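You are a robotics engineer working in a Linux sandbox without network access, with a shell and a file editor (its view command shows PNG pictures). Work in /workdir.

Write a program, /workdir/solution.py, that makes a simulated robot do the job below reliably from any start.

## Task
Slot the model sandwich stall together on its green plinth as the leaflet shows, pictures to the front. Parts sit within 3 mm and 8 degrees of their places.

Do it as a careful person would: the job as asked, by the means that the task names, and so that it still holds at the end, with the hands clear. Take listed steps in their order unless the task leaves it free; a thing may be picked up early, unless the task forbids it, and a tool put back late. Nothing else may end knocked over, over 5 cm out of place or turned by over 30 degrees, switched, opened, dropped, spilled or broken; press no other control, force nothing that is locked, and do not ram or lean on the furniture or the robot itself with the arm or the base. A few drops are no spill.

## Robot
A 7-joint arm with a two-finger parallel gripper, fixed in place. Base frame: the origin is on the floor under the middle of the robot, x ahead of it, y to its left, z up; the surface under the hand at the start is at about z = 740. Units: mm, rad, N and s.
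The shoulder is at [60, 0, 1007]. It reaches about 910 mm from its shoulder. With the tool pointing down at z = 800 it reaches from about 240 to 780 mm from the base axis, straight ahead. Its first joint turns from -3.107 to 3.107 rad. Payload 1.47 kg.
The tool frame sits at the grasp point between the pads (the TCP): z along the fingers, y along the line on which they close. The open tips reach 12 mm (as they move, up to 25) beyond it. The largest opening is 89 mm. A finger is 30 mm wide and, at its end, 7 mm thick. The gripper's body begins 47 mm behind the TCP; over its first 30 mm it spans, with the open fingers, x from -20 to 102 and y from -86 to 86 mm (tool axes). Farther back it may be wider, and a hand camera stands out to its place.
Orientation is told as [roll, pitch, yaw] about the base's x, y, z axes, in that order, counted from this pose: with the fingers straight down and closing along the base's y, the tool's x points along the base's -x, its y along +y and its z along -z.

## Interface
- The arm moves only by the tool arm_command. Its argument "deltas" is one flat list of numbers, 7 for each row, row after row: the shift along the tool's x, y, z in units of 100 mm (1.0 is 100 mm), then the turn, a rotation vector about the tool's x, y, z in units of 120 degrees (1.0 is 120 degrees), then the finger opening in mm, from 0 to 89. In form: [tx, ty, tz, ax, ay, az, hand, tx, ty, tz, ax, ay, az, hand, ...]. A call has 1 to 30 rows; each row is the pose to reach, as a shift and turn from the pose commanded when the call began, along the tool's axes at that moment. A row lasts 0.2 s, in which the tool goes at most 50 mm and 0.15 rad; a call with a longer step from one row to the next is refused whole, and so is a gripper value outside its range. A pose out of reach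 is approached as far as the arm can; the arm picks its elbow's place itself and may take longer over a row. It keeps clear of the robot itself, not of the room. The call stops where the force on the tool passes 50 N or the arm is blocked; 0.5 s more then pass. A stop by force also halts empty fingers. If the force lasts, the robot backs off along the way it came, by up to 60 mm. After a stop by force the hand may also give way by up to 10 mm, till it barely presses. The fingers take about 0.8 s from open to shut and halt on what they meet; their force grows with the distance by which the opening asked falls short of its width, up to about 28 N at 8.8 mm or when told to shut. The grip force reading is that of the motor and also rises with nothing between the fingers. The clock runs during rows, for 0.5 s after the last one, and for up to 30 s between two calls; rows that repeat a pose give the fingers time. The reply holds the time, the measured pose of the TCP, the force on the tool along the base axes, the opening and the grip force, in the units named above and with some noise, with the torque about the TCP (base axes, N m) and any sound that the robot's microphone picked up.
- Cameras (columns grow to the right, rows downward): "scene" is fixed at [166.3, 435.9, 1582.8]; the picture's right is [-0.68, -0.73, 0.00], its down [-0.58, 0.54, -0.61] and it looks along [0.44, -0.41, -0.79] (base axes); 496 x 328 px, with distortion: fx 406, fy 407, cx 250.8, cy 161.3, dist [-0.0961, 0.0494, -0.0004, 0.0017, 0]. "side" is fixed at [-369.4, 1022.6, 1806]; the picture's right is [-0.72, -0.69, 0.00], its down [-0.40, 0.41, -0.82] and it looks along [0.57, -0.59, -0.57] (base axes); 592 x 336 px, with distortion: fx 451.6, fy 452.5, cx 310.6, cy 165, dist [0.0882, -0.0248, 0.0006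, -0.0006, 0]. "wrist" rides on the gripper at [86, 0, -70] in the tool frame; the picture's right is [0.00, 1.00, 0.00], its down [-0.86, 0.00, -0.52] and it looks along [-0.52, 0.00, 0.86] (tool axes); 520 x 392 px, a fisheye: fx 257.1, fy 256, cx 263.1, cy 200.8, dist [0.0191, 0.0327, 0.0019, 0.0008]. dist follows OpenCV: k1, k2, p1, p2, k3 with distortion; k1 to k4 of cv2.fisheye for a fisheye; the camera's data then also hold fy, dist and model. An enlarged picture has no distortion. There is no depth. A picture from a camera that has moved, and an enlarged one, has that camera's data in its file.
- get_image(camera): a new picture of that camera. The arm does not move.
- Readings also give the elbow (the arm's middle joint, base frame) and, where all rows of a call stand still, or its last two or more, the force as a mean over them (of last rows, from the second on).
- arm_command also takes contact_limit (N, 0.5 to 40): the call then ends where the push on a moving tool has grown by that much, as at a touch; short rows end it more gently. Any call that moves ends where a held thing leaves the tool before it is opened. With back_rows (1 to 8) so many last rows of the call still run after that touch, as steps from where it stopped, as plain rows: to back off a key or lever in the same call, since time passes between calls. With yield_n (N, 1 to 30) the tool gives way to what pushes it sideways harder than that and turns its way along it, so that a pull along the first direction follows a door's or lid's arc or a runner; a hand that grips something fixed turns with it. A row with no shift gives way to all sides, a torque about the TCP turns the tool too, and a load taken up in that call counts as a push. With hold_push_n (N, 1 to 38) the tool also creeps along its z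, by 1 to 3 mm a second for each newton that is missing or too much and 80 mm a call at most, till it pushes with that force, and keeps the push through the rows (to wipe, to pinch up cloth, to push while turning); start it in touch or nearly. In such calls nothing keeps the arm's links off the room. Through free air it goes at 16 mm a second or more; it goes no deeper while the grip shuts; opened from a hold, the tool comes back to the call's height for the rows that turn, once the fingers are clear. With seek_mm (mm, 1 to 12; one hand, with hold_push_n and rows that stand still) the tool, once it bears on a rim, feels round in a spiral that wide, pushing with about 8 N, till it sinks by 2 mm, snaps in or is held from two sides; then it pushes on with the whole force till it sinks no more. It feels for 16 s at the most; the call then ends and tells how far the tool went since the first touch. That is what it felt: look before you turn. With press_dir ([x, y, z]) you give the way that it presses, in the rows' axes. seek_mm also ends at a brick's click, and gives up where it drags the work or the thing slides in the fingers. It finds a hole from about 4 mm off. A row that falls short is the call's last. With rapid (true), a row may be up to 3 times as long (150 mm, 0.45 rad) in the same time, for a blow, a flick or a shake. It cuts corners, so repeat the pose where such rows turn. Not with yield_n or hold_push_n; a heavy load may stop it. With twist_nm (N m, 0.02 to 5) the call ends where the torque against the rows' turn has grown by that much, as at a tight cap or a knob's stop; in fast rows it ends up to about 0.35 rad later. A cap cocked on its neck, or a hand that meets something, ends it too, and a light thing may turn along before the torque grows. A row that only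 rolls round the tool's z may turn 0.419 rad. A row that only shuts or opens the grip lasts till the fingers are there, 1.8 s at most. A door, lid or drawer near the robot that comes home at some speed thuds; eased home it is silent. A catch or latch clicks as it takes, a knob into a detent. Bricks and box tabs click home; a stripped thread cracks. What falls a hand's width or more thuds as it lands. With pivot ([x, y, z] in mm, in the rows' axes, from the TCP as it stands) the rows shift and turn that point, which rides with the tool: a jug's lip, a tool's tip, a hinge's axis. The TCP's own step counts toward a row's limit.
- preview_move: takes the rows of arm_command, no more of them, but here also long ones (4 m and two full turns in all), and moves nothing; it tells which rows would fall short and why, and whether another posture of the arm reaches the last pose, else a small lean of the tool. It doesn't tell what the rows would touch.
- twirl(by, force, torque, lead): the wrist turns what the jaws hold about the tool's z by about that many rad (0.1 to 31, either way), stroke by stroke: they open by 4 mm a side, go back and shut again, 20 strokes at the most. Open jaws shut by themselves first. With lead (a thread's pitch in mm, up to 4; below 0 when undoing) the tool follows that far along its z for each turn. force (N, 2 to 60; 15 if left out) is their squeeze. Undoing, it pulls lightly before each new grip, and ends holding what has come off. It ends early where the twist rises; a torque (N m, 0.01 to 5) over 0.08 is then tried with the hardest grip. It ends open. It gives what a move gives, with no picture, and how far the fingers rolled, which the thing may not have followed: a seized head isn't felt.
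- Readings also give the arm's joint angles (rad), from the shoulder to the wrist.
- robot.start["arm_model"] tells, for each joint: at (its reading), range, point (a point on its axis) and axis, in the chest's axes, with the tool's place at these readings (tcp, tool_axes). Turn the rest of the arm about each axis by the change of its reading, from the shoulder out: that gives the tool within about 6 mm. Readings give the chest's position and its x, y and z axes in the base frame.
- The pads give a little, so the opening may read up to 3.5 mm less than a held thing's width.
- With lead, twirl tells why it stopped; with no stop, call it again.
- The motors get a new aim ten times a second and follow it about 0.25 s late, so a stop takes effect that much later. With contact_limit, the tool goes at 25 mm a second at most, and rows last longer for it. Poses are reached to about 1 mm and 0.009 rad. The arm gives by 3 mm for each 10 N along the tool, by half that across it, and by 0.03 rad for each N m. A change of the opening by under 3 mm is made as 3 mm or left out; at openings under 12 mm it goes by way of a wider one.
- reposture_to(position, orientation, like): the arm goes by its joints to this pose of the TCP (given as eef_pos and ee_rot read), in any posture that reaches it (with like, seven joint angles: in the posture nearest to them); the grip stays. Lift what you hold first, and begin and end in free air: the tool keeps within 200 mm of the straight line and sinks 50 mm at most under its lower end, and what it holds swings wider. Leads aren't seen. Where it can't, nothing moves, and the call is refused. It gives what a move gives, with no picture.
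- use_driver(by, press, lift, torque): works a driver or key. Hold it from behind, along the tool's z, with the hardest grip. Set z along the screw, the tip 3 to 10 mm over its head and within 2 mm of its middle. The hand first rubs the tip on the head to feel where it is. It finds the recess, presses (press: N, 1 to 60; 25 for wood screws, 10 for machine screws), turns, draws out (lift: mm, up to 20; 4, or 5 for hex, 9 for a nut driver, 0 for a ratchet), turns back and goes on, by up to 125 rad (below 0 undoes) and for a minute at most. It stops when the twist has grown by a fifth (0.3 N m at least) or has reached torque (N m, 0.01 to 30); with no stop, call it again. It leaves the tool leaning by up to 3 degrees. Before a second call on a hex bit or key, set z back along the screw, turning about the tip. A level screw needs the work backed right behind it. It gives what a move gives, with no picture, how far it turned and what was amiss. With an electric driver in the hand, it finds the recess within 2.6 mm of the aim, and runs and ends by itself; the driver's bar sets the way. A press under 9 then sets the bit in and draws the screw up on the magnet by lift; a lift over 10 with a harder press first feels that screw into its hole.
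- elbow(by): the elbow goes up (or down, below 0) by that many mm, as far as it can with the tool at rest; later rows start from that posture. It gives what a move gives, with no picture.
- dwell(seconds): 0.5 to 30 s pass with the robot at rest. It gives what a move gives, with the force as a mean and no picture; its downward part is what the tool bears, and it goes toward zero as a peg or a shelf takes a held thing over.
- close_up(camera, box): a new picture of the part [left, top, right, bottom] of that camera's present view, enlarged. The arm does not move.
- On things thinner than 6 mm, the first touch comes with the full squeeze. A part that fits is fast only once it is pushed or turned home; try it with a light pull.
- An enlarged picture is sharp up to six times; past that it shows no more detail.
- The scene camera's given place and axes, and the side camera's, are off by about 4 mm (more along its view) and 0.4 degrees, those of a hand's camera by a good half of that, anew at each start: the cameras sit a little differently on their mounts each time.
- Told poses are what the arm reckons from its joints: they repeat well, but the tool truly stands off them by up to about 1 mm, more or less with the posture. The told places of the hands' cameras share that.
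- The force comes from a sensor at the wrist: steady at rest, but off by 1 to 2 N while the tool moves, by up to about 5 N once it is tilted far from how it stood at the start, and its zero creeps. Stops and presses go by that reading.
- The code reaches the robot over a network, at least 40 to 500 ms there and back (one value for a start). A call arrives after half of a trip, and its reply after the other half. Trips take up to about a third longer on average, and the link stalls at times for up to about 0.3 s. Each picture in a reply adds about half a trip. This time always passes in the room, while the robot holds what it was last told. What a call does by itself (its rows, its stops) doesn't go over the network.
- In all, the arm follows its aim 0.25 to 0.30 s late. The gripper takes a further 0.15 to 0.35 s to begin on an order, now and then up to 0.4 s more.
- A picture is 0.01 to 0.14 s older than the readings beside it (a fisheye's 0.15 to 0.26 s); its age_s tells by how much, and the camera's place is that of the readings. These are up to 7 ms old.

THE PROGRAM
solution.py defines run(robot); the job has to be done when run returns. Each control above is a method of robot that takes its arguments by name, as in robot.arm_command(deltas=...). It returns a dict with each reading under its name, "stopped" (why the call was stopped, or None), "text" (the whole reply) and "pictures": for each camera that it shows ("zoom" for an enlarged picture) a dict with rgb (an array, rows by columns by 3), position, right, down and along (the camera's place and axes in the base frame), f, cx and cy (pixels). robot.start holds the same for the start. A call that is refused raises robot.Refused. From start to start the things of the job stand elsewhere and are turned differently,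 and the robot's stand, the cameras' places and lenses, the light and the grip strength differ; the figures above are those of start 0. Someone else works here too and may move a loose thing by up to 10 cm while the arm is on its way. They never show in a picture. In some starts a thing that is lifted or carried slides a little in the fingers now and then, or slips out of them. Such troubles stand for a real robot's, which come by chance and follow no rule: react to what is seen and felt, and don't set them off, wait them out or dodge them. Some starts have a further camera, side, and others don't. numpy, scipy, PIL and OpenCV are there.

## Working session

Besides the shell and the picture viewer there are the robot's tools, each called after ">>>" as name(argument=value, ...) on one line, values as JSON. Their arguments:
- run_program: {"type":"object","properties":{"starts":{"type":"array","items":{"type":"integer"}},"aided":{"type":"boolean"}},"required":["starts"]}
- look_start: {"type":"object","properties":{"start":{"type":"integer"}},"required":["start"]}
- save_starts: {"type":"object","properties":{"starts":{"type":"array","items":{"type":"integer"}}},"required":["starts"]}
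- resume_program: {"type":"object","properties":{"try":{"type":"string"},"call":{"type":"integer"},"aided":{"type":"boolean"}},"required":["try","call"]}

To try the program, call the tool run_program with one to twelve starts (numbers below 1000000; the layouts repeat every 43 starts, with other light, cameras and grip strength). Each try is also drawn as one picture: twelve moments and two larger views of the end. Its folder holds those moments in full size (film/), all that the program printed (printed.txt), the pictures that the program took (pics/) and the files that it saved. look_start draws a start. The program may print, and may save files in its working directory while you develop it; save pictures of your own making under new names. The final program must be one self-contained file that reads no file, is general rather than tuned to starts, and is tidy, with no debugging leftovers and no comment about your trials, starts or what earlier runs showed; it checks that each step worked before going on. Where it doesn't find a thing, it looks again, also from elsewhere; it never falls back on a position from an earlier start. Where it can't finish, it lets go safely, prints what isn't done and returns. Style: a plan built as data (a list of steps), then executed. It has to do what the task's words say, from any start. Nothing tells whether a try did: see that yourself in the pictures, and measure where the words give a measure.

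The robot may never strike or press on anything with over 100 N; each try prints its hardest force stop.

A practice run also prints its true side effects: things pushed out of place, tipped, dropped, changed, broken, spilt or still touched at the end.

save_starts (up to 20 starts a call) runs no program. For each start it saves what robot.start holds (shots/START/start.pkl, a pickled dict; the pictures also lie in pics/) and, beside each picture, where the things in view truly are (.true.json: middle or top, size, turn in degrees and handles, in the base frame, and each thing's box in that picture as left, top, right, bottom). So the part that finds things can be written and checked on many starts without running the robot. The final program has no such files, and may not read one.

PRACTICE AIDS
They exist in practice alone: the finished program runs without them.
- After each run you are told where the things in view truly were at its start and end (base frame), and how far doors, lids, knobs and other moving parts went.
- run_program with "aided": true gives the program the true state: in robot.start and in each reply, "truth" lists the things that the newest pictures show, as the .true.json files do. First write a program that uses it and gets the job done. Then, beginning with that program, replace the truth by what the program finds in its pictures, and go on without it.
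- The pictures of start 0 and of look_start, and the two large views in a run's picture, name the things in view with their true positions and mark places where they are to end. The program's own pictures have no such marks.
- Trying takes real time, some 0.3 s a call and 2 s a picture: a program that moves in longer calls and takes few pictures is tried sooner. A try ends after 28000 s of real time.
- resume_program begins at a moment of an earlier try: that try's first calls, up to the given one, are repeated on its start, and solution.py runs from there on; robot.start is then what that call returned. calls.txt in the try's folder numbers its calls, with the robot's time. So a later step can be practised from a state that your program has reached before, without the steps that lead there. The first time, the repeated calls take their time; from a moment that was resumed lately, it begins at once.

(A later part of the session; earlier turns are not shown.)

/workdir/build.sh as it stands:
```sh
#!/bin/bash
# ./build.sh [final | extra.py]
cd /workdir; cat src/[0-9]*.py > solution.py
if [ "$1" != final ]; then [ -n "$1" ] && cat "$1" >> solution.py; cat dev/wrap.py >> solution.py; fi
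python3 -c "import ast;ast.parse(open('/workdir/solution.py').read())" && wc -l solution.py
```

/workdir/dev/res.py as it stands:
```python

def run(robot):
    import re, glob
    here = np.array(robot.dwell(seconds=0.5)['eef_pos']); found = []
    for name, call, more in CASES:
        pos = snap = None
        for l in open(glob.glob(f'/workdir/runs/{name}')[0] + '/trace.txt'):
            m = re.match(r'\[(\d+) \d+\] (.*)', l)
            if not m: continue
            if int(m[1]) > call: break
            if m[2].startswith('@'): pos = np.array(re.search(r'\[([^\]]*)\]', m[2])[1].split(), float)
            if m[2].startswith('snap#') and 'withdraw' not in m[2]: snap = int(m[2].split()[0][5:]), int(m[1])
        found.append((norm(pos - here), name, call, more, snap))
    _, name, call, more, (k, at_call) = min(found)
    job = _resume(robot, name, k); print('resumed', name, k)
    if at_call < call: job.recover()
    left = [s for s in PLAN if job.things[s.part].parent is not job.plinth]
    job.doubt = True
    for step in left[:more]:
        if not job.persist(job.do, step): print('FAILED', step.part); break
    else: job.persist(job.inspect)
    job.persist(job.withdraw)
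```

```bash
cd /workdir && cat src/6_look.py
```

```text
# ---------------------------------------------------------------- looking

AHEAD = np.array([550.0, 60.0, BENCH])
VANTAGES = corners((390, 620), (-400, -150, 100, 350), (BENCH,))


def surround(thing, margin):
    """Points that take in a thing with a margin round it."""
    points = apply(thing.pose, np.vstack(thing.shape.solids))
    return (points[:, None] + margin * np.vstack([np.eye(3), -np.eye(3)])).reshape(-1, 3)


def viewpoint(point, yaw, lean, distance):
    """The hand's pose from which its camera sees the point from that side, clear of the fingers."""
    ahead = np.array([86, 0, -70]) + distance * np.array([-0.26, 0, 0.966])
    return pose(point) @ rz(yaw) @ ry(-lean) @ DOWN @ pose(-ahead)


def upright(where):
    result = swing(where[:3, 2], UP) @ where
    result[:3, 3] = where[:3, 3]
    return result


class Workplace:
    """Keeps track of where the things are, and takes the hand about among them."""

    def __init__(self, robot):
        self.arm = Arm(robot)
        self.hand, self.wrist = self.arm.hand, self.arm.cameras["wrist"]
        self.things = {name: Thing(name, shape) for name, shape in SHAPES.items()}
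        self.board, self.plinth = self.things["board"], self.things["plinth"]
        self.surroundings = Thing("surroundings", surroundings(143), np.eye(4), self.board)
        self.backdrop = Thing("backdrop", surroundings(190), np.eye(4), self.board)
        self.lost, self.haunts, self.clutter, self.earlier, self.held = set(), {}, [], [], None

    def present(self):
        return [thing for thing in self.things.values()
                if thing.local is not None and thing not in self.lost]

    def fitted(self):
        return [thing for thing in self.present() if thing.parent is self.plinth]

    def room(self, without=None, clutter=True):
        standing = [thing for thing in self.things.values() if thing.local is not None
                    and thing not in (self.held, without) and thing not in self.lost - {self.plinth}]
        if self.board.local is not None:
            standing.append(self.surroundings)
        return Room([self.arm.base, *standing, *self.clutter * clutter])

    def floor_at(self, points):
        """The points, each put down on what a thing would lie on there."""
        points = np.array(points, float)
        points[:, 2] = BENCH + 16 if self.board.local is None else self.board.pose[2, 3] - 16
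        for thing in (self.board, self.plinth):
            if thing in self.present():
                flat = apply(inv(thing.pose), points) * (1, 1, 0)
                points[thing.shape.distance(flat - UP) < 0, 2] = thing.pose[2, 3]
        return points

    def way_to(self, goal, opening=None):
        gap = opening or self.arm.gap
        return (route(self.arm, goal, self.room(), gap, self.held)
                or self.clutter and route(self.arm, goal, self.room(clutter=False), gap, self.held))

    def travel(self, goal, opening=None):
        """Takes the hand to the goal; tells whether there was a way."""
        arm = self.arm
        if opening is not None and opening < arm.gap - 4:
            arm.fingers(opening)
        for again in range(3):
            arm.raise_elbow()
            rows = self.way_to(goal, opening)
            if not rows:
                return False
            arm.opening = arm.opening if opening is None else opening
            if not arm.follow(rows):
                if arm.stopped:
                    raise Trouble(f"the arm stopped on its way ({arm.stopped})")
                return False
            distance, angle = apart(arm.pose, goal)
            if distance < 3 + again and angle < 1.5 + again:
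                return True
        return False

    def go_and_see(self, point, distance, yaws=(-90, 90, 180), slant=0):
        """Takes the camera to where it sees the point, from the first side that it can."""
        room = self.room()
        for (far, lean), yaw in itertools.product(((0, slant), (0, 0), (60, 0), (0, 20), (60, 30)), yaws):
            goal = viewpoint(point, yaw, lean, distance + far)
            if room.left(goal, self.arm.gap, self.held) > 12 and self.travel(goal):
                return True
        return False

    def fit(self, views, shown, free):
        return fit(views, shown, free, list(dict.fromkeys([self.hand, *self.present(), *shown])))

    def adjust(self, views, shown, mover, spread, least):
        """Keeps a fit if it has at least that quality, and tells whether it has."""
        before = mover.local
        if self.fit(views, [shown], {mover: spread}) >= least:
            return True
        mover.local = before
        return False

    def best_fit(self, views, thing, guesses, spread, weigh=lambda views, thing, quality: quality):
        """Fits a thing from each guess at its local pose, keeps the best and tells its quality."""
        tried = [(0.0, thing.local)]
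        for thing.local in guesses:
            tried.append((weigh(views, thing, self.fit(views, [thing], {thing: spread})), thing.local))
        quality, thing.local = max(tried, key=lambda item: item[0])
        return quality

    def overview(self, points):
        """The scene camera's view of the points, aligned on the plinth if that shows well."""
        view = self.arm.look(np.vstack([points, surround(self.plinth, 0)]), "scene")
        self.adjust([view], self.plinth, view.camera, (1, 1, 0.5, 0, 0, 0.05), 0.8)
        return view

    def survey(self):
        """Finds the plinth, the board and the parts that may have rolled off it."""
        arm, plinth, board = self.arm, self.plinth, self.board
        for thing in self.things.values():
            thing.put(None)
        self.find(plinth)
        board.put(plinth.pose @ inv(at(*HOLDERS["plinth"])))
        parts = [thing for thing in self.things.values() if thing not in (board, plinth)]
        for part in parts:
            part.put(board.pose @ at(*HOLDERS[part.name]), board)
        plinth_views = self.calibrate()
        board.put(plinth.pose @ inv(at(*HOLDERS["plinth"])))
        views = []
        for point in apply(board.pose, [(-150, 0, 0), (150, 0, 0)]):
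            if self.go_and_see(point, 330):
                views.append(arm.look(grid(point, 200, 200)))
        self.fit(views, [board], {board: (25, 25, 0, 0, 0, 5)})
        if self.fit(views, [board], {board: (2, 2, 0, 0, 0, 0.4)}) < 0.5:
            raise Trouble("the parts board was not found")
        scene = arm.look(surround(board, 20), "scene")
        for reach in (4, 1):
            self.fit([scene], self.present(), {scene.camera: reach * np.repeat((1, 0.1), 3)})
        loose = [part for part in parts if part.shape.profile]
        self.lost |= {part for part in loose if not self.confirm(part)}
        for part in loose:
            with contextlib.suppress(Hopeless):
                self.locate(part)
        self.earlier = plinth_views + views
        for view in self.earlier:
            view.known |= {thing: thing.pose for thing in [*self.present(), self.backdrop]}

    def calibrate(self):
        """Feels how high the plinth is, then sees it from three sides to learn how the camera sits."""
        arm, plinth = self.arm, self.plinth
        if (not self.travel(plinth.pose @ at(30, 0, tip_of(0) + 18) @ DOWN, 0)
                or arm.shift(-32 * UP, step=2.5, contact_limit=2.5)):
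            raise Trouble("the fingers did not meet the plinth")
        plinth.local[2, 3] = arm.pose[2, 3] - tip_of(0)
        arm.shift(20 * UP)
        views = [arm.look(surround(plinth, 12)) for yaw in (-90, 180, 90)
                 if self.go_and_see(plinth.pose[:3, 3], 230, (yaw,))]
        for _ in range(2 * (len(views) > 1)):
            spots, terms = [], []
            for view in views:
                self.fit([view], [plinth], {plinth: (4, 4, 0, 0, 0, 1), self.wrist: (0, 0, 2, 0, 0, 0)})
                spots += list(plinth.local[:2, 3])
                terms += list(np.c_[np.eye(2), -view.where(self.hand)[:2, :2]])
            plinth.local[:2, 3], shift = np.linalg.lstsq(terms, spots, rcond=None)[0].reshape(2, 2)
            self.wrist.local = at(*shift, 0) @ self.wrist.local
        free = {plinth: (1, 1, 0, 0, 0, 0.5), self.wrist: (1.5, 1.5, 1.5, 0.25, 0.25, 0.25)}
        if len(views) < 2 or min(self.fit(views, [plinth], free) for _ in range(2)) < 0.8:
            self.wrist.local = arm.mount
            raise Trouble("the plinth did not stay where it was seen")
        return views

    def confirm(self, part):
        """Whether a close look shows the part where it is thought to be."""
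        return self.go_and_see(part.centre, 200) and self.refit(part)

    def refit(self, part):
        """Measures a part anew from where the hand is, and tells whether it is still there."""
        spread = (1.5, 1.5, 0.5, 1.5, 1.5, 0) if part.shape.profile else (1, 1, 0.2, 0.8, 0.2, 0.5)
        return self.adjust([self.arm.look(surround(part, 9))], part, part, spread, 0.55)

    def refit_plinth(self, views):
        """Measures the plinth, which may have been pushed a little, and tells whether that worked."""
        return any(self.adjust(views, self.plinth, self.plinth, (shift, shift, 0, 0, 0, turn), least)
                   for shift, turn, least in ((1, 0.4, 0.8), (6, 4, 0.85), (0.2, 0.1, 0.62)))

    def others(self, thing):
        """All else that pictures may show."""
        things = [other for other in self.present() if not other.rides_on(thing)]
        return things + [self.hand] + [self.backdrop] * (self.board.local is not None)

    def look_for(self, thing, point, reach, height=0):
        """A view round the point that tells for each pixel how much it looks like the thing."""
        view = self.arm.look(np.vstack([grid(point + z * UP, reach, reach) for z in (0, height)]))
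        earlier = [old for old in self.earlier if thing in old.known and thing is not self.plinth]
        view.alike = likeness(view, thing, point, self.others(thing), earlier)
        return view

    def candidates(self, view, thing, places, gap, most):
        """Scores and poses of the thing at those of the places that the view shows."""
        places = places[norm(places[:, :2], axis=1) > 260]
        places = places[~view.hidden(places + 6 * UP, None, self.others(thing))]
        rests = lying(thing.shape, RESTS[thing.name], 15 if thing.shape.profile else 6)
        return search(view, thing.shape, rests, places, gap, most)

    def leads(self, thing, last):
        """The spots at which the thing may be: where it was taken from or brought to, then ever farther off."""
        haunts = [apply(haunt, thing.shape.centre) for haunt in self.haunts.get(thing, ())]
        yield from (self.floor_at([point])[0] for point in haunts if norm((point - last)[:2]) < 120)
        points = self.floor_at([last, last, *sorted(VANTAGES, key=lambda p: norm(p - last))])
        for point, yaws in zip(points, itertools.cycle([(-90, 90, 180), (180, 90, -90)])):
            if self.go_and_see(point, 330, yaws):
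                view = self.look_for(thing, point, 180)
                places = self.floor_at(grid(point, 280, max(4, thing.shape.radius / 20)))
                found = [(score, apply(guess, thing.shape.centre))
                         for score, guess in self.candidates(view, thing, places, 45, 12) if score > 0.06]
                found.sort(key=lambda item: -item[0] / (200**2 + norm(item[1] - last) ** 2))
                spots = [spot for k, (_, spot) in enumerate(found)
                         if all(norm(spot - better) > 30 for _, better in found[:k])]
                yield from spots[:3]

    def locate(self, thing):
        if thing in self.lost:
            self.find(thing)

    def find(self, thing):
        """Follows the leads; the less clear a sight of the thing is, the more others it has to beat."""
        last, sights = None if thing.local is None else thing.pose, []
        self.lost.add(thing)
        thing.put(last)
        for lead in self.leads(thing, AHEAD if last is None else thing.centre):
            sights.append(self.examine(thing, lead))
            quality, thing.local, views = max(sights, key=lambda sight: sight[0])
            if quality > max(0.62, 0.8 - 0.04 * len(sights)):
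                self.lost.remove(thing)
                if thing.name in TABS or thing.name == "counter":
                    self.tell_face(views, thing, last)
                return self.note_clutter(thing)
            thing.local = last
        raise Hopeless(f"the {thing.name} was not found")

    def examine(self, thing, point):
        """Looks at a spot from several sides; returns the quality and the pose of the best fit, and the views."""
        shape, views = thing.shape, []
        reach, spread = shape.radius + 35, (3, 3, 3, 5, 5, 5)
        if thing is self.plinth:
            spread = (4, 4, 10 * (self.board.local is None), 0, 0, 3)
        haunts = [haunt for haunt in self.haunts.get(thing, ())
                  if norm((apply(haunt, shape.centre) - point)[:2]) < 50]
        stall = np.vstack([point, *(apply(part.pose, part.shape.skin) for part in self.fitted())]) - point
        height = stall[norm(stall[:, :2], axis=1) < 45, 2].max()
        places = self.floor_at(grid(point, 36, max(2.4, shape.radius / 35)))
        levels = [places] + [places * (1, 1, 0) + (point[2] + height - 6) * UP] * int(height > 70)

        def look_from(*sides):
            for yaws in sides:
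                if self.go_and_see(point + height / 2 * UP, 170 + 0.8 * reach, yaws, 12):
                    views.append(self.look_for(thing, point, reach, height))

        def best_of(known, found=()):
            guesses = [*known, *(where for _, where in found)]
            return self.best_fit(views, thing, guesses, spread, self.credence)

        look_from(*[(-90, 90), (180, 135, -135)][:1 if self.board.local is None else 2])
        flat = [found for view in views for level in levels
                for found in self.candidates(view, thing, level, 12, 4)]
        quality = best_of(haunts, flat)
        if quality < 0.82 and thing is not self.plinth and any(view.alike.mean() > 0.01 for view in views):
            look_from((90, 45, -45))
            best_of([*haunts, thing.local], tumble(views, shape, point, height, self.others(thing)))
            quality = best_of(thing.local @ about(shape.centre, flip)
                              for flip in (np.eye(4), rx(180), ry(180), rz(180)))
        return quality, thing.local, views

    def credence(self, views, thing, quality):
        """The quality of a fit, less if it is poor in one view, shows nothing new or sinks into other things."""
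        points, others = apply(thing.pose, thing.shape.flesh), self.others(thing)
        values, worst = [], quality
        for view in views:
            seen = view.inside(view.project(points), 1) & ~view.hidden(points, None, others)
            values += list(view.sample(view.alike, points[seen]))
            marks = view.marks(thing, [thing, *others], 200)
            if len(marks[0]) > 12:
                worst = min(worst, quality_of(*view.edges_across(*marks, 4)[:2], np.zeros(1)))
        if len(values) < len(points) / 2:
            return 0.0
        if all(mismatch(thing.shape, thing.pose, haunt) > 8 for haunt in self.haunts.get(thing, ())):
            sunk = np.any([other.shape.distance(apply(inv(other.pose), points)) < -0.3 for other in others], 0)
            quality *= np.interp(sunk.mean(), (0.015, 0.1), (1, 0.2))
        return (2 * quality + worst) / 3 * min(1.0, np.mean(values) / 0.2)

    def tell_face(self, views, part, before):
        """Takes a plain face for a plate's back; else the part faces as it did, and right way up."""
        if part.name == "counter":
            if part.pose[2, 2] < 0:
                part.local = part.local @ at(0, 0, 6) @ ry(180)
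            wrong = part.pose[:3, 1] @ self.board.pose[:3, 1] < 0
        else:
            seen = [(*pattern(view, part, self.others(part)), view) for view in views]
            strength, square, view = max(seen, key=lambda item: item[1])
            wrong = part.pose[:3, 1] @ before[:3, 1] < 0
            if part.name in PLAIN_BACKED and square > 0.25:
                wrong = (apply(inv(part.pose), view.eye)[1] > 0) != (strength < 0.08)
        if wrong:
            part.local = part.local @ rz(180)

    def note_clutter(self, part):
        """Takes what is coloured on the bench round the part for something to keep off."""
        if part is self.plinth or part.centre[2] > self.board.pose[2, 3] + 25:
            return
        view = self.arm.look(grid(part.centre, 150, 150))
        points = self.floor_at(grid(part.centre, 200, 5))
        seen = view.inside(view.project(points + 10 * UP), 1) & (points[:, 2] < self.board.pose[2, 3] - 8)
        seen &= apply(inv(self.board.pose), points)[:, 1] > -330
        seen &= ~view.hidden(points + 10 * UP, None, [self.surroundings])
        beyond = view.eye + 1.2 * (points + 10 * UP - view.eye)
        seen &= ~view.hidden(beyond, None, [self.hand, *self.present()])
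        if seen.sum() < 500:
            return
        tint = view.sample(tints(view), points[seen] + 10 * UP)
        seen[seen] = norm(tint - np.median(tint, 0), axis=1) > 0.3
        mask = cv2.morphologyEx(seen.reshape(81, 81).astype(np.uint8), cv2.MORPH_OPEN, np.ones((4, 4)))
        count, labels = cv2.connectedComponents(mask)
        for label in range(1, count):
            foot = points[labels.ravel() == label]
            foot = foot[ConvexHull(foot[:, :2]).vertices]
            top = (3 * foot + foot.mean(0)) / 4 + 55 * UP
            heap = Thing("clutter", Shape([np.vstack([foot, foot + 25 * UP, top])]), np.eye(4))
            self.clutter = [old for old in self.clutter if norm(old.centre - heap.centre) > 20] + [heap]
```

```bash
cd /workdir && cat src/7_hold.py
```

```text
# ---------------------------------------------------------------- holding

@dataclass(eq=False)
class Grip:
    """Where the hand is in the frame of the part that it holds, and how wide that is.

    A grip by a flat part's edges tells the pose in which the fingertips are 3 mm off its near face,
    and the shift that takes them on to its far face. It is gentle, as the pads overlap so little.
    In a skew grip the hand comes more upright than a leaning plate, and the pads draw that straight.
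    """
    hand: np.ndarray
    width: float
    cost: float
    reach: np.ndarray = field(default_factory=lambda: np.zeros(3))
    skew: float = 0

    def entry(self):
        return self.hand @ about(self.pads, rx(self.skew))

    @property
    def pads(self):
        return (tip_of(self.width) - 8) * UP

    @property
    def by_edges(self):
        return self.reach.any()

    @property
    def opening(self):
        return self.width + (10 if self.width < 10 else 12) + abs(self.skew) / 4

    @property
    def shut(self):
        return self.width - 5 if self.by_edges else 0

    def holds(self, gap):
        return gap > max(self.shut + min(1.2, 0.45 * self.width), self.width - 5)


def face_grips(holds, tilts, insets, cost, plane=np.eye(4)):
    for (rank, (x, z, width)), tilt, inset, flip in itertools.product(holds, tilts, insets, (0, 180)):
        hand = plane @ at(x, 0, z) @ ry(tilt) @ rz(flip) @ DOWN @ at(0, 0, inset - tip_of(width))
        yield Grip(hand, width, cost + 12 * rank - 3 * inset)


def edge_grips(name):
    plane, thickness = SLABS.get(name, (np.eye(4), 3))
    leans = (0, 25, -25, 38, -38, 45, -45, 52, -52, 58, -58)
    for (rank, (x, z, angle, width)), lean, face, flip in itertools.product(
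            enumerate(EDGE_HOLDS[name]), leans, (0, 180), (90, 270)):
        for side in {x, -x}:
            over = plane @ at(side, 0, z) @ ry(angle) @ rx(face) @ at(0, -3 - thickness / 2, 0)
            turn = rx(lean - 90) @ rz(flip)
            corner = 13.5 * np.sign(round(turn[1, 0], 3))
            yield Grip(over @ turn @ at(-corner, 0, -tip_of(width)), width, 40 + 8 * rank,
                       over[:3, 1] * (3 + thickness))


def rim_grips(name):
    """Grips by the faces of a flat part, just inside its rim, all round it."""
    plane, thickness = SLABS.get(name, (np.eye(4), 3))
    shape = SHAPES[name]
    middle = apply(inv(plane), shape.centre) * (1, 0, 1)
    for angle in np.radians(range(0, 360, 45)):
        line = middle + np.outer(np.arange(70), (np.cos(angle), 0, np.sin(angle)))
        inside = np.flatnonzero(shape.distance(apply(plane, line)) < -1.4)
        if len(inside) and inside[-1] > 9:
            x, _, z = line[inside[-1] - 9]
            yield from face_grips([(0, (x, z, thickness))], range(0, 360, 15), (8,), 45, plane)


def valance_grips():
    """Grips by the roof's valance, which stands up when the roof lies on its back."""
    for x, tilt in itertools.product((-40, 0, 40), range(120, 241, 15)):
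        z = -2.2 - 13.5 * abs(np.sin(np.radians(tilt)))
        yield from face_grips([(0, (x, z, 1.5))], (tilt,), (0,), 60, at(0, -28.75, 0))


@functools.lru_cache(maxsize=None)
def grips_for(step):
    """The ways to hold a part. It costs extra if the camera would look down on the parasol."""
    shape = SHAPES[step.part]
    if shape.profile:
        grips = list(face_grips(enumerate(step.holds), range(0, 181, 10), (11, 8, 5.5), 0))
    else:
        grips = [*face_grips(enumerate(step.holds), range(-50, 51, 5), (8,), 0), *rim_grips(step.part)]
        grips += [Grip(grip.hand, grip.width, grip.cost + 30, skew=skew)
                  for grip in grips for skew in (-18, 18)]
        grips += edge_grips(step.part)
    if step.part == "roof":
        grips += valance_grips()
    for grip in grips:
        if step.part == "parasol" and grip.hand[1, 1] > 0:
            grip.cost += 0.5 * angle_between(grip.hand[:3, 2], -UP)
    alone = Room([Thing(step.part, shape, np.eye(4))])
    return [grip for grip in grips
            if alone.left(pose(grip.reach) @ grip.entry, grip.opening, enough=3) > 1.5]


def pinched(part, grip):
    """The held part's pose in the hand once the pads have centred and squared it."""
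    local = part.local
    point = apply(grip.hand, grip.pads)
    spot = apply(local, point) * (1, 0, 1)
    if part.shape.profile:
        squared = swing(local[:3, 2], local[:3, 2] * (1, 0, 1)) @ local
    else:
        squared = swing(local[:3, :3] @ grip.hand[:3, 1], np.array([0, 1.0, 0])) @ local
    return pose(spot - apply(squared, point)) @ squared


def rolls_of(shape, where):
    """The poses that a part may as well be taken to have: a round one's, rolled about its axis."""
    if not shape.profile:
        return [where]
    if abs(where[2, 2]) < 0.98:
        where = where @ rz(np.degrees(np.arctan2(where[2, 1], where[2, 0])))
    rolls = [where @ rz(roll) for roll in ANY]
    return sorted((r for r in rolls if abs(r[2, 1]) < 0.3), key=lambda r: round(abs(r[2, 1]), 1))


def way_out(room, where, gap):
    """The shift, along the fingers or straight up, on which the open hand has the more room."""
    ways = (-40 * where[:3, 2], 40 * UP)
    rooms = [min(room.left(pose(way * share) @ where, gap, enough=6) for share in (0.25, 0.5, 1))
             for way in ways]
    return ways[1] if rooms[1] > rooms[0] + 0.5 else ways[0]


def suits(chain, room, where, grip, lift, margin):
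    """Whether the hand has room to open and close at this pose and can go up from it."""
    states = (0, grip.opening), (lift / 2, grip.opening), (0, grip.width)
    return (where[2, 2] < -0.3 and where[2, 0] > -0.72
            and all(room.left(pose(UP * z) @ where, gap, enough=margin + 1) > margin for z, gap in states)
            and all(chain.solve(pose(UP * z) @ where) is not None for z in (lift, 0)))


@dataclass(eq=False)
class Halt:
    """Where a part may be left: the pose in which it rests, and that in which it is let go."""
    rest: np.ndarray
    where: np.ndarray = None
    cost: float = 0
    step: Step = None       # the joint that takes it there; on the bench there is none
    turn: float = 0


class Ways:
    """Plans how a part gets to its place: at once, or with new grips at one or two stopovers."""

    def __init__(self, job, step):
        self.job, self.step, self.part = job, step, job.things[step.part]
        self.rooms = [job.room(self.part)] + [job.room(self.part, clutter=False)] * bool(job.clutter)
        for name in ("take", "leave", "leads_on", "behind"):
            setattr(self, name, functools.cache(getattr(self, name)))

    def halts_at(self, step, cost=0):
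        for turn in step.turns:
            goal = self.job.goal_of(step, turn)
            yield Halt(goal, goal, cost, step, turn)

    def bench_halts(self):
        """The stopovers at the two best spots before the board: near by, and away from other things."""
        job, shape = self.job, self.part.shape
        points = job.floor_at(apply(job.board.pose, corners(range(-200, 201, 50), (-235,), (0,))))
        room = np.min([other.shape.distance(apply(inv(other.pose), points + 8 * UP))
                       for other in job.present() + job.clutter if other is not self.part], 0)
        order = np.argsort(norm(points - self.part.centre, axis=1) - 10 * np.minimum(room, 100))
        for rank, (stopover, rest) in enumerate(STOPOVERS[self.part.name].items()):
            pairs = zip(lying(shape, [rest], 30), lying(shape, [stopover], 30))
            for point, (rest, where) in itertools.product(points[order[:2]], pairs):
                yield Halt(pose(point) @ rest, pose(point + 4 * UP) @ where, 60 + 2 * rank)

    def ends(self):
        return list(self.halts_at(self.step))

    def stopovers(self):
        """The free slots and the spots on the bench where the part has not yet been left in vain."""
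        part = self.part
        halts = [halt for cost, parking in parkings(part.name) for halt in self.halts_at(parking, cost)
                 if self.rooms[0].around(part.shape, pose(15 * UP) @ halt.where, 4) > 3]
        halts += self.bench_halts()
        for halt in halts:
            halt.cost += 0.04 * norm(halt.where[:2, 3]) + 0.05 * apart(halt.where, part.pose)[1]
        return [halt for halt in halts if self.is_new(halt.where)]

    def is_new(self, where):
        return all(max(np.divide(apart(where, used), (60, 25))) > 1 for used in self.job.used[self.part])

    def take(self, halt, grip, room, margin):
        """The pose in which the part, resting there, can be taken with the grip, or None."""
        if grip.skew and abs((halt.rest @ grip.entry)[2, 1]) > abs((halt.rest @ grip.hand)[2, 1]) - 0.02:
            return None
        return next((roll for roll in rolls_of(self.part.shape, halt.rest)
                     if suits(self.job.arm.chain, room, roll @ grip.entry, grip, 30, margin)
                     and room.left(roll @ pose(0.6 * grip.reach) @ grip.entry, grip.opening, enough=1) > 0.5), None)

    def leave(self, halt, grip, room, margin):
        """Whether the part, held with the grip, can be left there."""
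        lift = halt.step.depth + 8 if halt.step else 21
        return suits(self.job.arm.chain, room, halt.where @ pose(grip.reach) @ grip.hand, grip, lift, margin)

    def leads_on(self, halt, stops):
        """Whether the part gets from the halt to its place with that many stopovers."""
        return any(self.moves([grip for grip in grips_for(self.step) if not grip.skew], halt, stops, (2,)))

    def moves(self, grips, start, stops, margins):
        """Each grip, pose and next halt for a way with that many stopovers, the best first.

        The start is None if the part is held already. Less room, and more lean of the hand, cost extra.
        """
        def leans(poses, hands):
            return np.degrees(np.arccos(np.clip(-np.array(poses)[:, 2] @ np.array(hands)[..., 2].T, -1, 1)))

        halts, shape = self.stopovers if stops else self.ends, self.part.shape
        first = leans(rolls_of(shape, start.rest), [grip.entry for grip in grips]).min(0) if start else 0
        second = leans([halt.where for halt in halts], [grip.hand for grip in grips])
        steepest = [[56 if halt.step and not shape.profile else 72] for halt in halts]
        cost = np.add.outer([halt.cost for halt in halts],
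                            [grip.cost + 25 * self.job.misses[self.part, grip.width] for grip in grips])
        cost = cost + np.where((first > 72) | (second > steepest), np.inf, 0.7 * np.hypot(first, second))
        levels = [(15 * k, self.rooms[0], margin) for k, margin in enumerate(margins)]
        levels += [(200, room, margins[-1]) for room in self.rooms[1:]]
        cost = np.add.outer([level[0] for level in levels], cost).round()
        order = np.argsort(cost, axis=None, kind="stable")[:np.isfinite(cost).sum()]
        for i, j, k in zip(*np.unravel_index(order, cost.shape)):
            level, halt, grip = levels[i][1:], halts[j], grips[k]
            if stops or self.leave(halt, grip, *level):
                taken = self.take(start, grip, *level) if start else self.part.pose
                if (taken is not None and self.leave(halt, grip, *level)
                        and (not stops or self.leads_on(halt, stops - 1))):
                    yield grip, taken, halt

    def plans(self, grips, start, margins):
        """The best first moves of the ways with no, one and two stopovers."""
        for stops in range(3):
            yield from itertools.islice(self.moves(grips, start, stops, margins), 12)

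    def shifts(self):
        """Level shifts along which nothing is in the part's way, those into the open first."""
        job, part, found = self.job, self.part, []
        standing = Room([other for other in job.present() + job.clutter
                         if other not in (part, job.board, job.plinth)])
        for heading in range(0, 360, 30):
            for length in range(10, 101, 10):
                shift = rz(heading)[:3, 0] * length
                if self.rooms[-1].around(part.shape, pose(shift + 2.5 * UP) @ part.pose, 1) < 0:
                    break
                room = standing.around(part.shape, pose(shift) @ part.pose, 70)
                step_down = np.ptp(job.floor_at([part.centre, part.centre + 1.3 * shift])[:, 2])
                cost = 0.15 * (length + abs(norm((part.centre + shift)[:2]) - 500)) + step_down - room
                found += [(cost, heading, length)] * (length in (30, 60, 100))
        return [(heading, length) for _, heading, length in sorted(found)]

    def behind(self, heading, offset):
        """The poses, 4 mm up, in which shut fingers have room behind the part, that far off its middle."""
        part, alone, way = self.part, Room([self.part]), rz(heading)[:3, 0]
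        skin = apply(part.pose, part.shape.skin)
        foot = np.r_[part.centre[:2], skin[:, 2].min()] + offset * np.ptp(skin @ np.cross(UP, way)) * np.cross(UP, way)
        leans = [(0, 0, 0)] + [rz(side)[:3, 0] * lean for lean in (15, 28, 40) for side in range(0, 360, 45)]
        starts = []
        for lean, yaw in itertools.product(leans, (90, 270, 0, 180)):
            turn = pose(turn=lean) @ rz(heading + yaw) @ DOWN @ at(0, 0, -tip_of(0))
            start = pose(foot - apply(turn, hand_shape(0).skin)[:, 2].min() * UP) @ turn
            while (free := alone.left(start, 0, enough=4)) < 2.5:
                start = pose(-way * (3 - free)) @ start
            start = pose(4 * UP) @ start
            if (part.shape.distance(apply(inv(part.pose) @ start, [tip_of(0) * UP]))[0] < 22
                    and self.is_new(start) and self.rooms[-1].left(start, 0, enough=3) > 2):
                starts.append(start)
        return starts

    def pushes(self):
        """The shifts that shut fingers can give the part, each with their pose behind it."""
        for offset, (heading, length) in itertools.product((0, 0.2, -0.2, 0.35, -0.35), self.shifts()):
            way = rz(heading)[:3, 0]
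            for start in self.behind(heading, offset):
                path = [pose(way * gone) @ start for gone in range(0, length + 5, 8)]
                if (all(self.rooms[-1].left(where, 0, enough=3) > 2 for where in path)
                        and all(self.job.arm.chain.solve(where) is not None for where in (start, path[-1]))):
                    yield way * length, start
                    break
```

```bash
cd /workdir && cat src/8_job.py
```

```text
# ---------------------------------------------------------------- the job

AIMS = grid(0, 3.5, 0.1)[:, :2]


def window(aim, size):
    """For each of the AIMS, from 0 to 1, whether it lies within that size of this one."""
    return 1 / (1 + (((AIMS - aim) / size) ** 6).sum(-1))


def chances(step, stops):
    """How likely each of the AIMS is the right one, given where the part has come to a stop so far."""
    chance = 1 / (1 + ((AIMS / (0.7, 0.4)) ** 2).sum(1)) ** 2.5
    rim = np.percentile([step.depth] + [stop[2] for stop in stops], 75)
    for stop in stops:
        caught = window(stop[:2], np.add(step.play, step.bevel))
        chance *= 0.1 + caught if stop[2] < rim - 1 else 1 - 0.7 * caught
        chance *= 1 - 0.85 * window(stop[:2], step.play)
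    return chance


class Job(Workplace):
    """Takes the parts and fits them."""

    def __init__(self, robot):
        super().__init__(robot)
        self.grip, self.doubt = None, False
        self.misses, self.mended = collections.Counter(), collections.Counter()
        self.used = collections.defaultdict(list)

    def place_of(self, name):
        """A thing's place in the plinth's frame, of the ways it may face the one nearest to its own."""
        step, now = STEPS[name], inv(self.plinth.pose) @ self.things[name].pose
        return min((at(*step.place) @ rz(turn) for turn in step.turns), key=lambda p: apart(p, now)[1])

    def in_place(self, part, lean=6.0):
        """Whether the part's foot is at its place, and it leans no more than that."""
        distance, angle = apart(part.pose, self.plinth.pose @ self.place_of(part.name))
        return (distance < 2.8 and angle_between(part.pose[:3, 2], UP) < lean
                and (part.shape.profile or angle < 7))

    def is_true(self, part):
        """Whether a fitted part stands true enough, also for what it has to bear."""
        off = part.centre - apply(self.plinth.pose @ self.place_of(part.name), part.shape.centre)
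        bears = part.name in TABS and part.name in MOUTHS
        return norm(off[:2]) < 2.2 and self.in_place(part, 1.9 if bears else 6)

    def goal_of(self, step, turn):
        """Where the part is to end, given how the things that take it stand."""
        if step.onto[0] not in STEPS:
            return upright(self.things[step.onto[0]].pose @ at(*step.place) @ rz(turn)) @ step.rest
        ideal, actual = [], []
        for name in step.onto:
            mouth = [(x, 0, MOUTHS[name]) for x in (-10, 10)]
            ideal += list(apply(self.place_of(name), mouth))
            actual += list(apply(inv(self.plinth.pose) @ self.things[name].pose, mouth))
        ideal, actual = (np.array(points)[:, :2] @ (1, 1j) for points in (ideal, actual))
        yaw = np.angle(((actual - actual.mean()) * np.conj(ideal - ideal.mean())).sum())
        middle = actual.mean() + (complex(*step.place[:2]) - ideal.mean()) * np.exp(1j * yaw)
        local = at(middle.real, middle.imag, step.place[2]) @ rz(np.degrees(yaw) + turn)
        return upright(self.plinth.pose @ local)

    def approaches(self, part, where, grip):
        """The poses, with the part not yet between the fingers, from which the hand may go straight to it."""
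        goal, alone = where @ grip.entry, Room([Thing(part.name, part.shape, where)])
        for shift in (way_out(self.room(), goal, grip.opening), 30 * UP, 60 * UP):
            nears = [pose(shift * share) @ goal for share in (1, 1.4, 1.8)]
            yield next((near for near in nears if alone.left(near, 0) > 5), nears[-1])

    def fetch(self, step, part):
        """Takes the part so that it can go in, at once or after new grips; tells whether it could."""
        for grip, where, _ in Ways(self, step).plans(grips_for(step), Halt(part.pose), (5, 2)):
            if any(self.way_to(near, grip.opening) for near in self.approaches(part, where, grip)):
                self.doubt |= part.parent is None and norm(part.centre - self.plinth.centre) < 150
                part.put(where)
                self.pick(part, grip)
                return True
        return False

    def come_near(self, part, grip):
        if not any(self.travel(near, grip.opening) for near in self.approaches(part, part.pose, grip)):
            raise Trouble(f"there is no way to the {part.name}")

    def grasp(self, part, grip):
        """Goes straight to the part and closes the fingers; tells whether they hold it."""
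        arm, goal = self.arm, part.pose @ grip.entry
        if not all(arm.line(stop, contact_limit=5) for stop in (between(goal, arm.pose, 0.12), goal)):
            return False
        if grip.by_edges:
            self.reach_down(part.pose[:3, :3] @ grip.reach, grip)
        arm.fingers(grip.shut)
        return grip.holds(arm.gap) and arm.gap < grip.width + 2 + abs(grip.skew) / 3

    def pick(self, part, grip):
        self.haunts[part] = [part.pose]
        self.come_near(part, grip)
        if not self.refit(part):
            self.lost.add(part)
            raise Trouble(f"the {part.name} is not where it was")
        if not self.grasp(part, grip):
            self.misses[part, grip.width] += 1
            self.lost.add(part)
            raise Trouble(f"the fingers did not get hold of the {part.name}")
        self.held, self.grip, self.haunts[part] = part, grip, [part.pose]
        part.put(part.pose, self.hand)
        part.local = pinched(part, grip)
        self.arm.shift(UP * 24, step=4, contact_limit=12)
        self.check_hold()
        self.step_aside()

    def step_aside(self):
        """Moves the held part off a neighbour that it would brush on its way up."""
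        arm, room = self.arm, self.room()
        shifts = [rz(way)[:3, 0] * length for length in (0, 8, 18) for way in range(0, 360, 45)][7:]
        best = max(shifts, key=lambda shift: min(
            room.left(pose(shift + z * UP) @ arm.pose, arm.gap, self.held, 3) for z in range(0, 61, 15)))
        if best.any():
            arm.shift(best, step=4, contact_limit=3)

    def reach_down(self, way, grip):
        """Feels for what a plate lies on, and leaves room for the fingers to lengthen as they close."""
        arm = self.arm
        if not arm.shift(way + 3 * unit(way), step=1.5, contact_limit=2):
            arm.line(arm.pose @ at(0, 0, min(0, tip_of(grip.opening) - tip_of(grip.width) + 1.5)))

    def check_hold(self):
        if not self.grip.holds(self.arm.gap):
            raise Trouble(f"the {self.held.name} has slipped out")

    def draw_back(self):
        self.arm.shift(way_out(self.room(), self.arm.pose, self.arm.gap), step=7, contact_limit=6)

    def let_go(self, where, parent=None):
        """Opens the fingers, takes the part to be at that pose and draws the hand away."""
        self.arm.fingers(self.grip.opening)
        self.held.put(where, parent)
        self.held = None
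        self.draw_back()

    def nudge(self, step, part):
        """Pushes a part that cannot be taken as it lies into the open."""
        arm, ways = self.arm, Ways(self, step)
        pushes = list(itertools.islice(ways.pushes(), 8))
        good = ((shift, start) for stops in range(2) for shift, start in pushes
                if ways.leads_on(Halt(pose(shift) @ part.pose), stops))
        for shift, start in itertools.chain(good, pushes):
            if self.travel(pose(way_out(self.room(), start, 0)) @ start, 0):
                break
        else:
            raise Hopeless(f"there is no way to hold the {part.name}")
        self.doubt = True
        self.lost.add(part)
        self.used[part].append(start)
        if not arm.line(start, step=6, contact_limit=3):
            raise Trouble(f"the fingers met something beside the {part.name}")
        arm.shift(UP * (3.5 if arm.shift(-6.5 * UP, step=1.5, contact_limit=2) else 1.3))
        before = arm.pose[:3, 3]
        arm.shift(shift + 4 * unit(shift), step=5, contact_limit=3)
        arm.shift(3 * UP - 4 * unit(shift))
        part.put(pose((arm.pose[:3, 3] - before) * (1, 1, 0)) @ part.pose)
        self.haunts[part] = [part.pose]
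        self.draw_back()

    def deliver(self, step, part):
        """Fits the held part, or else leaves it where it can be taken with a better grip."""
        grip = Grip(inv(part.local), self.grip.width, 0)
        for _, _, halt in Ways(self, step).plans([grip], None, (12, 5, 2, 1)):
            if self.seat(halt.step, part, halt.turn) if halt.step else self.put_down(part, halt.where):
                self.used[part].append(halt.where)
                return
        raise Trouble(f"there is no place for the {part.name}")

    def put_down(self, part, spot):
        """Brings the held part over a spot on the bench, if there is a way, and lowers it till it touches."""
        arm, goal = self.arm, spot @ inv(part.local)
        if not self.travel(pose(21 * UP) @ goal):
            return False
        arm.line(pose(8 * UP) @ goal)
        self.check_hold()
        self.measure_held(arm.look(surround(part, 12)), self.overview(surround(part, 12)))
        arm.shift(-22 * UP, step=2, contact_limit=2, rest=0)
        self.check_hold()
        self.let_go(pose((part.centre - apply(spot, part.shape.centre)) * (1, 1, 0) - 4 * UP) @ spot)
        return True

    def seat(self, step, part, turn):
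        """Brings the held part beside its place, if there is a way, slides it in and lets go."""
        base, goal = self.board if "board" in step.onto else self.plinth, self.goal_of(step, turn)
        wait = pose(base.pose[:3, :3] @ (*step.aside, step.depth + 15)) @ goal
        self.haunts[part][1:] = [goal]
        if not self.travel(wait @ inv(part.local)):
            return False
        self.sight(step, part, turn)
        if self.shifted(step):
            return False
        self.feel_in(step, part, turn)
        self.let_go(self.goal_of(step, turn), base)
        return True

    def sight(self, step, part, turn):
        """Measures what takes the held part, and the part, which may have slid in the fingers."""
        self.check_hold()
        mouth = pose(step.depth * UP) @ self.goal_of(step, turn)
        view = self.arm.look(np.vstack([surround(part, 10), apply(mouth, part.shape.skin)]))
        seen = self.refit_plinth([view])
        scene = self.overview(surround(part, 15))
        seen = seen or self.refit_plinth([scene])
        for name in step.onto:
            if name != "plinth":
                thing = self.things[name]
                tilt = min(0.4, 28 / thing.shape.radius)
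                seen |= self.fit_leaning([view], thing, (0.4, 0.4, 0.1, tilt, tilt / 2, tilt)) > 0.8
        if not seen and "board" not in step.onto:
            self.lost.add(self.plinth)
            raise Trouble("the plinth is not where it was")
        self.measure_held(view, scene)

    def measure_held(self, view, scene):
        """Fits the held part. It may have slid or turned between the pads, but that needs good evidence."""
        part, grip, before = self.held, self.grip, self.held.local
        across = abs(grip.hand[:3, 1])
        spread = np.maximum(np.r_[2 - 1.6 * across, 0.4 + 2.6 * across], 1.5 * grip.by_edges)
        spread, fine = ((2.5, 1, 2.5, 2, 4, 0), (0.7, 0.7, 0.5, 1, 1, 0)) if part.shape.profile else (
            spread, (0.4, 0.4, 0.1, 0.3, 0.2, 0.3))

        def weigh(_views, _part, quality):
            return quality - 0.012 * min(8.0, mismatch(part.shape, part.local, before))

        slides = [pose(-by * self.arm.pose[2, :3]) @ before for by in (0, 4, 8, 13)]
        if self.best_fit([view, scene], part, slides, spread, weigh) < 0.68:
            moves = [pose(by * ry(way)[:3, 0]) for by in (7, 16) for way in range(0, 360, 45)]
            moves += [about(grip.pads, ry(turn)) for turn in (-25, -16, -8, 8, 16, 25)]
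            self.best_fit([view, scene], part, [part.local] + [move @ before for move in moves], spread, weigh)
        if not grip.by_edges:
            self.fit([view], [part], {part: fine})

    def feel_in(self, step, part, turn):
        """Lowers the part at the likeliest spot, again and again, till it slides home."""
        arm, stops, height = self.arm, [], step.depth + 11
        skin = apply(step.rest, part.shape.skin)
        lead = skin[skin[:, 2] < skin[:, 2].min() + 0.5].mean(0) if step.depth < 30 else 36 * UP

        def offset():
            return apply(step.rest @ inv(self.goal_of(step, turn)) @ part.pose @ inv(step.rest), lead) - lead

        for attempt in range(18):
            goal, chance = self.goal_of(step, turn) @ inv(step.rest), chances(step, stops)
            trials = AIMS[np.argsort(-chance)[:200]]
            best = trials[np.argmax(window(trials[:, None], step.play) @ chance)]
            for _ in range(5):
                wanted = goal @ at(*best, height) @ step.rest @ inv(part.local)
                if apart(arm.pose, wanted)[1] < 0.35:
                    wanted = pose(goal[:3, :3] @ (np.r_[best, height] - offset())) @ arm.pose
                arm.line(wanted, step=4, contact_limit=4)
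                if (window(offset()[:2], step.play) - 0.7 * window(best, step.play)) @ chance > 0:
                    break
            arm.shift(-UP * (offset()[2] + 3 - step.home[0]), step=3, rest=0,
                      contact_limit=2.5 if self.grip.by_edges else 4)
            self.check_hold()
            as_before = attempt % 6 and abs(offset()[2] - stops[-1][2]) < 2.5
            if abs(offset()[2]) > 0.85 * step.home[1] and not as_before:
                self.sight(step, part, turn)
            if offset()[2] < step.home[0]:
                raise Trouble(f"the {part.name} has missed its place")
            if offset()[2] < step.home[1]:
                return
            stops.append(offset())
            height = offset()[2] + 3.5
            arm.shift(UP * 3.5, rest=0)
        raise Trouble(f"the {part.name} does not go in")

    def fit_leaning(self, views, part, spread):
        """Fits a part that is at its place, where plates may lean as far as their slots let them."""
        guesses = [part.local]
        if part.name in TABS:
            guesses += [upright(part.local) @ rx(lean) for lean in (-3, 3)]
        if part.name in ("roof", "sign"):
            guesses += [self.place_of(part.name) @ at(x, 0, 0) for x in (-4, 0, 4)]
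        return self.best_fit(views, part, guesses, spread,
                             lambda _, thing, quality: quality * (1 - 0.03 * angle_between(thing.pose[:3, 2], UP)))

    def check(self, part):
        """Looks whether the fitted part is at its place, from other sides too if in doubt."""
        arm, before = self.arm, part.local
        spread = (0.8, 0.8, 1.2, 1, 1, 0 if part.shape.profile else 1)
        views = [arm.look(surround(part, 10)), self.overview(surround(self.plinth, 40))]
        for yaws in ((), (135, 90), (-135, -90)):
            if self.go_and_see(part.centre, 220, yaws):
                views = [view for view in views if view.camera is self.wrist][-1:]
                views.append(arm.look(surround(part, 15)))
            part.local = before
            if self.fit_leaning(views, part, spread) > 0.5 and self.in_place(part):
                return
        self.lost.add(part)
        raise Trouble(f"the {part.name} does not sit at its place")

    def inspect(self):
        """Looks the stall over from two sides, and sets straight what has come to lean."""
        arm, plinth = self.arm, self.plinth
        self.locate(plinth)
        for _ in range(3):
            points = np.vstack([surround(thing, 12) for thing in (plinth, *self.fitted())])
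            views = [arm.look(points) for yaws in ((-120, -90, -150), (120, 90, 150))
                     if self.go_and_see(plinth.centre + 45 * UP, 270, yaws, 10)]
            if not self.refit_plinth(views):
                self.find(plinth)
            leaning = [part for part in self.fitted() if self.leans(views, part)]
            if not any(self.straighten(part) for part in reversed(leaning)):
                break
        self.doubt = False

    def leans(self, views, part):
        """Measures a fitted part, and tells whether it surely stands too far off."""
        before = part.local
        if self.fit_leaning(views, part, (0.8, 0.8, 0.3, 1, 0.5, 0 if part.shape.profile else 0.7)) < 0.6:
            part.local = before
            return False
        return not part.shape.profile and not self.is_true(part)

    def straighten(self, part):
        """Takes a fitted part, if there is room for that, and moves it back without lifting it."""
        arm, room, place = self.arm, self.room(part), self.plinth.pose @ self.place_of(part.name)
        grips = sorted((grip for grip in grips_for(STEPS[part.name]) if grip.cost < 10),
                       key=lambda grip: grip.cost + 0.5 * angle_between(grip.hand[:3, 2], -UP))
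        self.mended[part.name] += 1
        grip = next((grip for grip in grips
                     if suits(arm.chain, room, part.pose @ grip.hand, grip, 30, 3)), None)
        if grip is None:
            return False
        self.come_near(part, grip)
        if self.grasp(part, grip):
            arm.line(place @ grip.hand, step=1.5, contact_limit=5)
            part.put(place, self.plinth)
        arm.fingers(grip.opening)
        self.draw_back()
        return True

    def shifted(self, step):
        """Whether a part that is to take the step's part leans, and may yet be set straight."""
        return any(not self.is_true(self.things[name]) and self.mended[name] < 3
                   for name in step.onto if name in STEPS)

    def do(self, step):
        """Does a step, from whatever state its part is in."""
        part = self.things[step.part]
        for _ in range(14):
            self.locate(self.plinth)
            self.locate(part)
            if self.held is None:
                if self.in_place(part):
                    return part.put(part.pose, self.plinth)
                if self.fitted() and self.doubt or self.shifted(step):
                    self.inspect()
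                if not self.fetch(step, part):
                    self.nudge(step, part)
                    continue
            self.deliver(step, part)
            if self.in_place(part):
                return self.check(part)
            self.haunts[part] = [part.pose]
            self.lost.add(part)
        raise Hopeless(f"no grip on the {part.name} lets it go in")

    def recover(self):
        """Gets the hand clear after a trouble, and notes a part that has left it."""
        arm = self.arm
        arm.follow([arm.pose], rest=4)
        self.doubt |= norm((arm.pose[:3, 3] - self.plinth.centre)[:2]) < 200 if self.fitted() else False
        if self.held is None:
            arm.fingers(arm.gap + 10 if arm.opening < arm.gap - 1 else arm.opening)
        elif not self.grip.holds(arm.gap):
            self.held.put(self.held.pose)
            self.lost.add(self.held)
            self.used[self.held].clear()
            self.held = None
        arm.shift(UP * 30, step=5, contact_limit=10)

    def persist(self, action, *arguments):
        """Does something, trying anew after a trouble; tells whether it is done."""
        for _ in range(10):
            try:
                action(*arguments)
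                return True
            except Trouble as trouble:
                print(f"Trouble: {trouble}.")
                with contextlib.suppress(Trouble):
                    self.recover()
                if isinstance(trouble, Hopeless):
                    break
        return False

    def withdraw(self):
        """Takes a part that is still held back to where it came from, and the hand well clear."""
        arm = self.arm
        if self.held is not None:
            if self.travel(pose(25 * UP) @ self.haunts[self.held][0] @ inv(self.held.local)):
                self.check_hold()
            arm.shift(-300 * UP, step=4, contact_limit=2)
            self.let_go(self.held.pose)
        if self.plinth.local is None or not self.go_and_see(self.plinth.centre, 330):
            arm.shift(80 * UP, contact_limit=5)


def run(robot):
    job, left = Job(robot), list(PLAN)
    if job.persist(job.survey):
        while left and job.persist(job.do, left[0]):
            del left[0]
    if not left:
        job.persist(job.inspect)
    job.persist(job.withdraw)
    print(f"Not fitted: {', '.join(step.part for step in left)}." if left else "The stall is complete.")
```

```bash
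cd /workdir && ls runs | tail -15 && cat dev/ts.sh && for r in 040_start45 040_start57 040_start59; do echo == $r; grep -n "snap#\|INJECT\|PRINT" runs/$r/trace.txt | cut -c1-140 | tail -22; done; sed -n '180,186p' runs/040_start45/calls.txt | cut -c1-200
```

```text
037_start10
038_start16
039_start10
040_start45
040_start46
040_start47
040_start54
040_start56
040_start57
040_start59
040_start66
040_start68
040_start75
040_start83
040_start84
#!/bin/bash
# ts.sh RUN [from-regex] [n] : very short trace
grep -v "fit#\|    off\|@arm\|@elb\|snap#\|PATTERN\|^[^ ]* [^ ]* >> \(examine\|sight\|find\|fetch\|seat\|inspect\|recover\|pick\)\|<< inspect" /workdir/runs/$1/trace.txt | awk "/${2:-INJECT|left the tool}/{f=1} f" | sed 's/array//g; s/np.float64//g; s/np.True_/T/; s/np.False_/F/; s/  */ /g' | cut -c1-${W:-140} | head -${3:-60}
== 040_start45
580:[200 449] snap#19 fetch
616:[212 491] snap#20 inspect
635:[216 506] snap#21 fetch
671:[228 547] snap#22 inspect
690:[232 561] snap#23 fetch
726:[244 604] snap#24 inspect
745:[248 619] snap#25 fetch
781:[260 665] snap#26 inspect
800:[264 680] snap#27 fetch
836:[276 723] snap#28 inspect
855:[280 737] snap#29 fetch
891:[292 779] snap#30 inspect
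910:[296 794] snap#31 fetch
946:[308 839] snap#32 inspect
965:[312 852] snap#33 fetch
1001:[324 894] snap#34 inspect
1020:[328 908] snap#35 fetch
1031:[335 942] snap#36 deliver
1047:[343 977] PRINT Trouble: no grip on the roof lets it go in.
1052:[346 982] snap#37 withdraw
1054:[347 985] PRINT Not fitted: roof, sign, dark tree, pale tree, table, parasol, chalkboard.
1055:[347 985] PRINT calls 347 time 985.4 pics 101 cpu 316
== 040_start57
390:[122 313] snap#12 inspect
405:[126 330] snap#13 fetch
478:[140 388] snap#14 inspect
493:[144 408] snap#15 fetch
566:[158 470] snap#16 inspect
581:[162 492] snap#17 fetch
654:[176 555] snap#18 inspect
669:[180 577] snap#19 fetch
742:[194 641] snap#20 inspect
757:[198 662] snap#21 fetch
830:[212 724] snap#22 inspect
845:[216 744] snap#23 fetch
918:[230 806] snap#24 inspect
933:[234 827] snap#25 fetch
1006:[248 889] snap#26 inspect
1021:[252 910] snap#27 fetch
1094:[266 970] snap#28 inspect
1109:[270 990] snap#29 fetch
1122:[278 1032] PRINT Trouble: no grip on the dotted panel lets it go in.
1127:[281 1037] snap#30 withdraw
1129:[282 1041] PRINT Not fitted: dotted panel, counter, roof, sign, dark tree, pale tree, table, parasol, chalkboard.
1130:[282 1041] PRINT calls 282 time 1041.1 pics 79 cpu 396
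== 040_start59
115:[54 109] snap#4 fetch
125:[60 125] snap#5 deliver
160:[74 149] snap#6 fetch
170:[80 166] snap#7 deliver
196:[89 185] snap#8 fetch
206:[95 199] snap#9 deliver
209:[96 202] INJECT DROP lift counter [678.88 -58.73 792.08]
211:[97 204] PRINT Trouble: the arm stopped on its way (dropped for practice).
239:[104 215] snap#10 inspect
257:[108 228] snap#11 fetch
267:[114 244] snap#12 deliver
294:[123 260] snap#13 inspect
313:[127 269] snap#14 fetch
323:[133 286] snap#15 deliver
327:[135 291] INJECT DROP travel roof [521.81  55.32 868.12]
329:[136 293] PRINT Trouble: the arm stopped on its way (dropped for practice).
373:[142 304] snap#16 inspect
597:[168 405] snap#17 fetch
601:[168 405] PRINT Trouble: there is no way to hold the right wall.
606:[171 441] snap#18 withdraw
609:[173 448] PRINT Not fitted: roof, sign, dark tree, pale tree, table, parasol, chalkboard.
610:[173 448] PRINT calls 173 time 448.2 pics 58 cpu 377
180 375.8 s close_up
181 381.7 s arm_command
182 381.9 s close_up
183 387.0 s arm_command
184 387.2 s close_up
185 406.5 s arm_command
186 409.2 s arm_command
```

```bash
cd /workdir && grep -n "snap#\|INJECT\|PRINT" runs/040_start45/trace.txt | cut -c1-140 | sed -n '12,26p'; grep -n "snap#\|INJECT\|PRINT" runs/040_start57/trace.txt | cut -c1-140 | sed -n '6,18p'; cat > /tmp/cases.py <<'E'

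CASES = [('040_start45', 184, 1), ('040_start57', 108, 1), ('040_start59', 142, 1)]
E
cat dev/res.py /tmp/cases.py > /tmp/r.py; ./build.sh /tmp/r.py
```

```text
250:[108 223] snap#9 deliver
253:[109 227] INJECT DROP lift dotted panel [ 600.91 -135.12  793.96]
255:[110 229] PRINT Trouble: the arm stopped on its way (dropped for practice).
285:[117 240] snap#10 fetch
295:[123 257] snap#11 deliver
329:[136 281] snap#12 fetch
339:[142 296] snap#13 deliver
397:[162 325] snap#14 fetch
407:[168 339] snap#15 deliver
411:[170 343] INJECT DROP travel roof [536.39 106.69 884.47]
413:[171 345] PRINT Trouble: the arm stopped on its way (dropped for practice).
490:[180 368] snap#16 inspect
509:[184 387] snap#17 fetch
561:[196 431] snap#18 inspect
580:[200 449] snap#19 fetch
128:[60 127] snap#5 deliver
132:[62 132] INJECT DROP lift right wall [ 685.22 -124.29  814.13]
134:[63 134] PRINT Trouble: the arm stopped on its way (dropped for practice).
167:[70 150] snap#6 fetch
177:[76 168] snap#7 deliver
206:[87 194] snap#8 fetch
216:[93 209] snap#9 deliver
220:[95 219] INJECT DROP travel dotted panel [538.76 155.43 809.91]
222:[96 221] PRINT Trouble: the arm stopped on its way (dropped for practice).
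302:[104 241] snap#10 inspect
317:[108 258] snap#11 fetch
390:[122 313] snap#12 inspect
405:[126 330] snap#13 fetch
2313 solution.py
```

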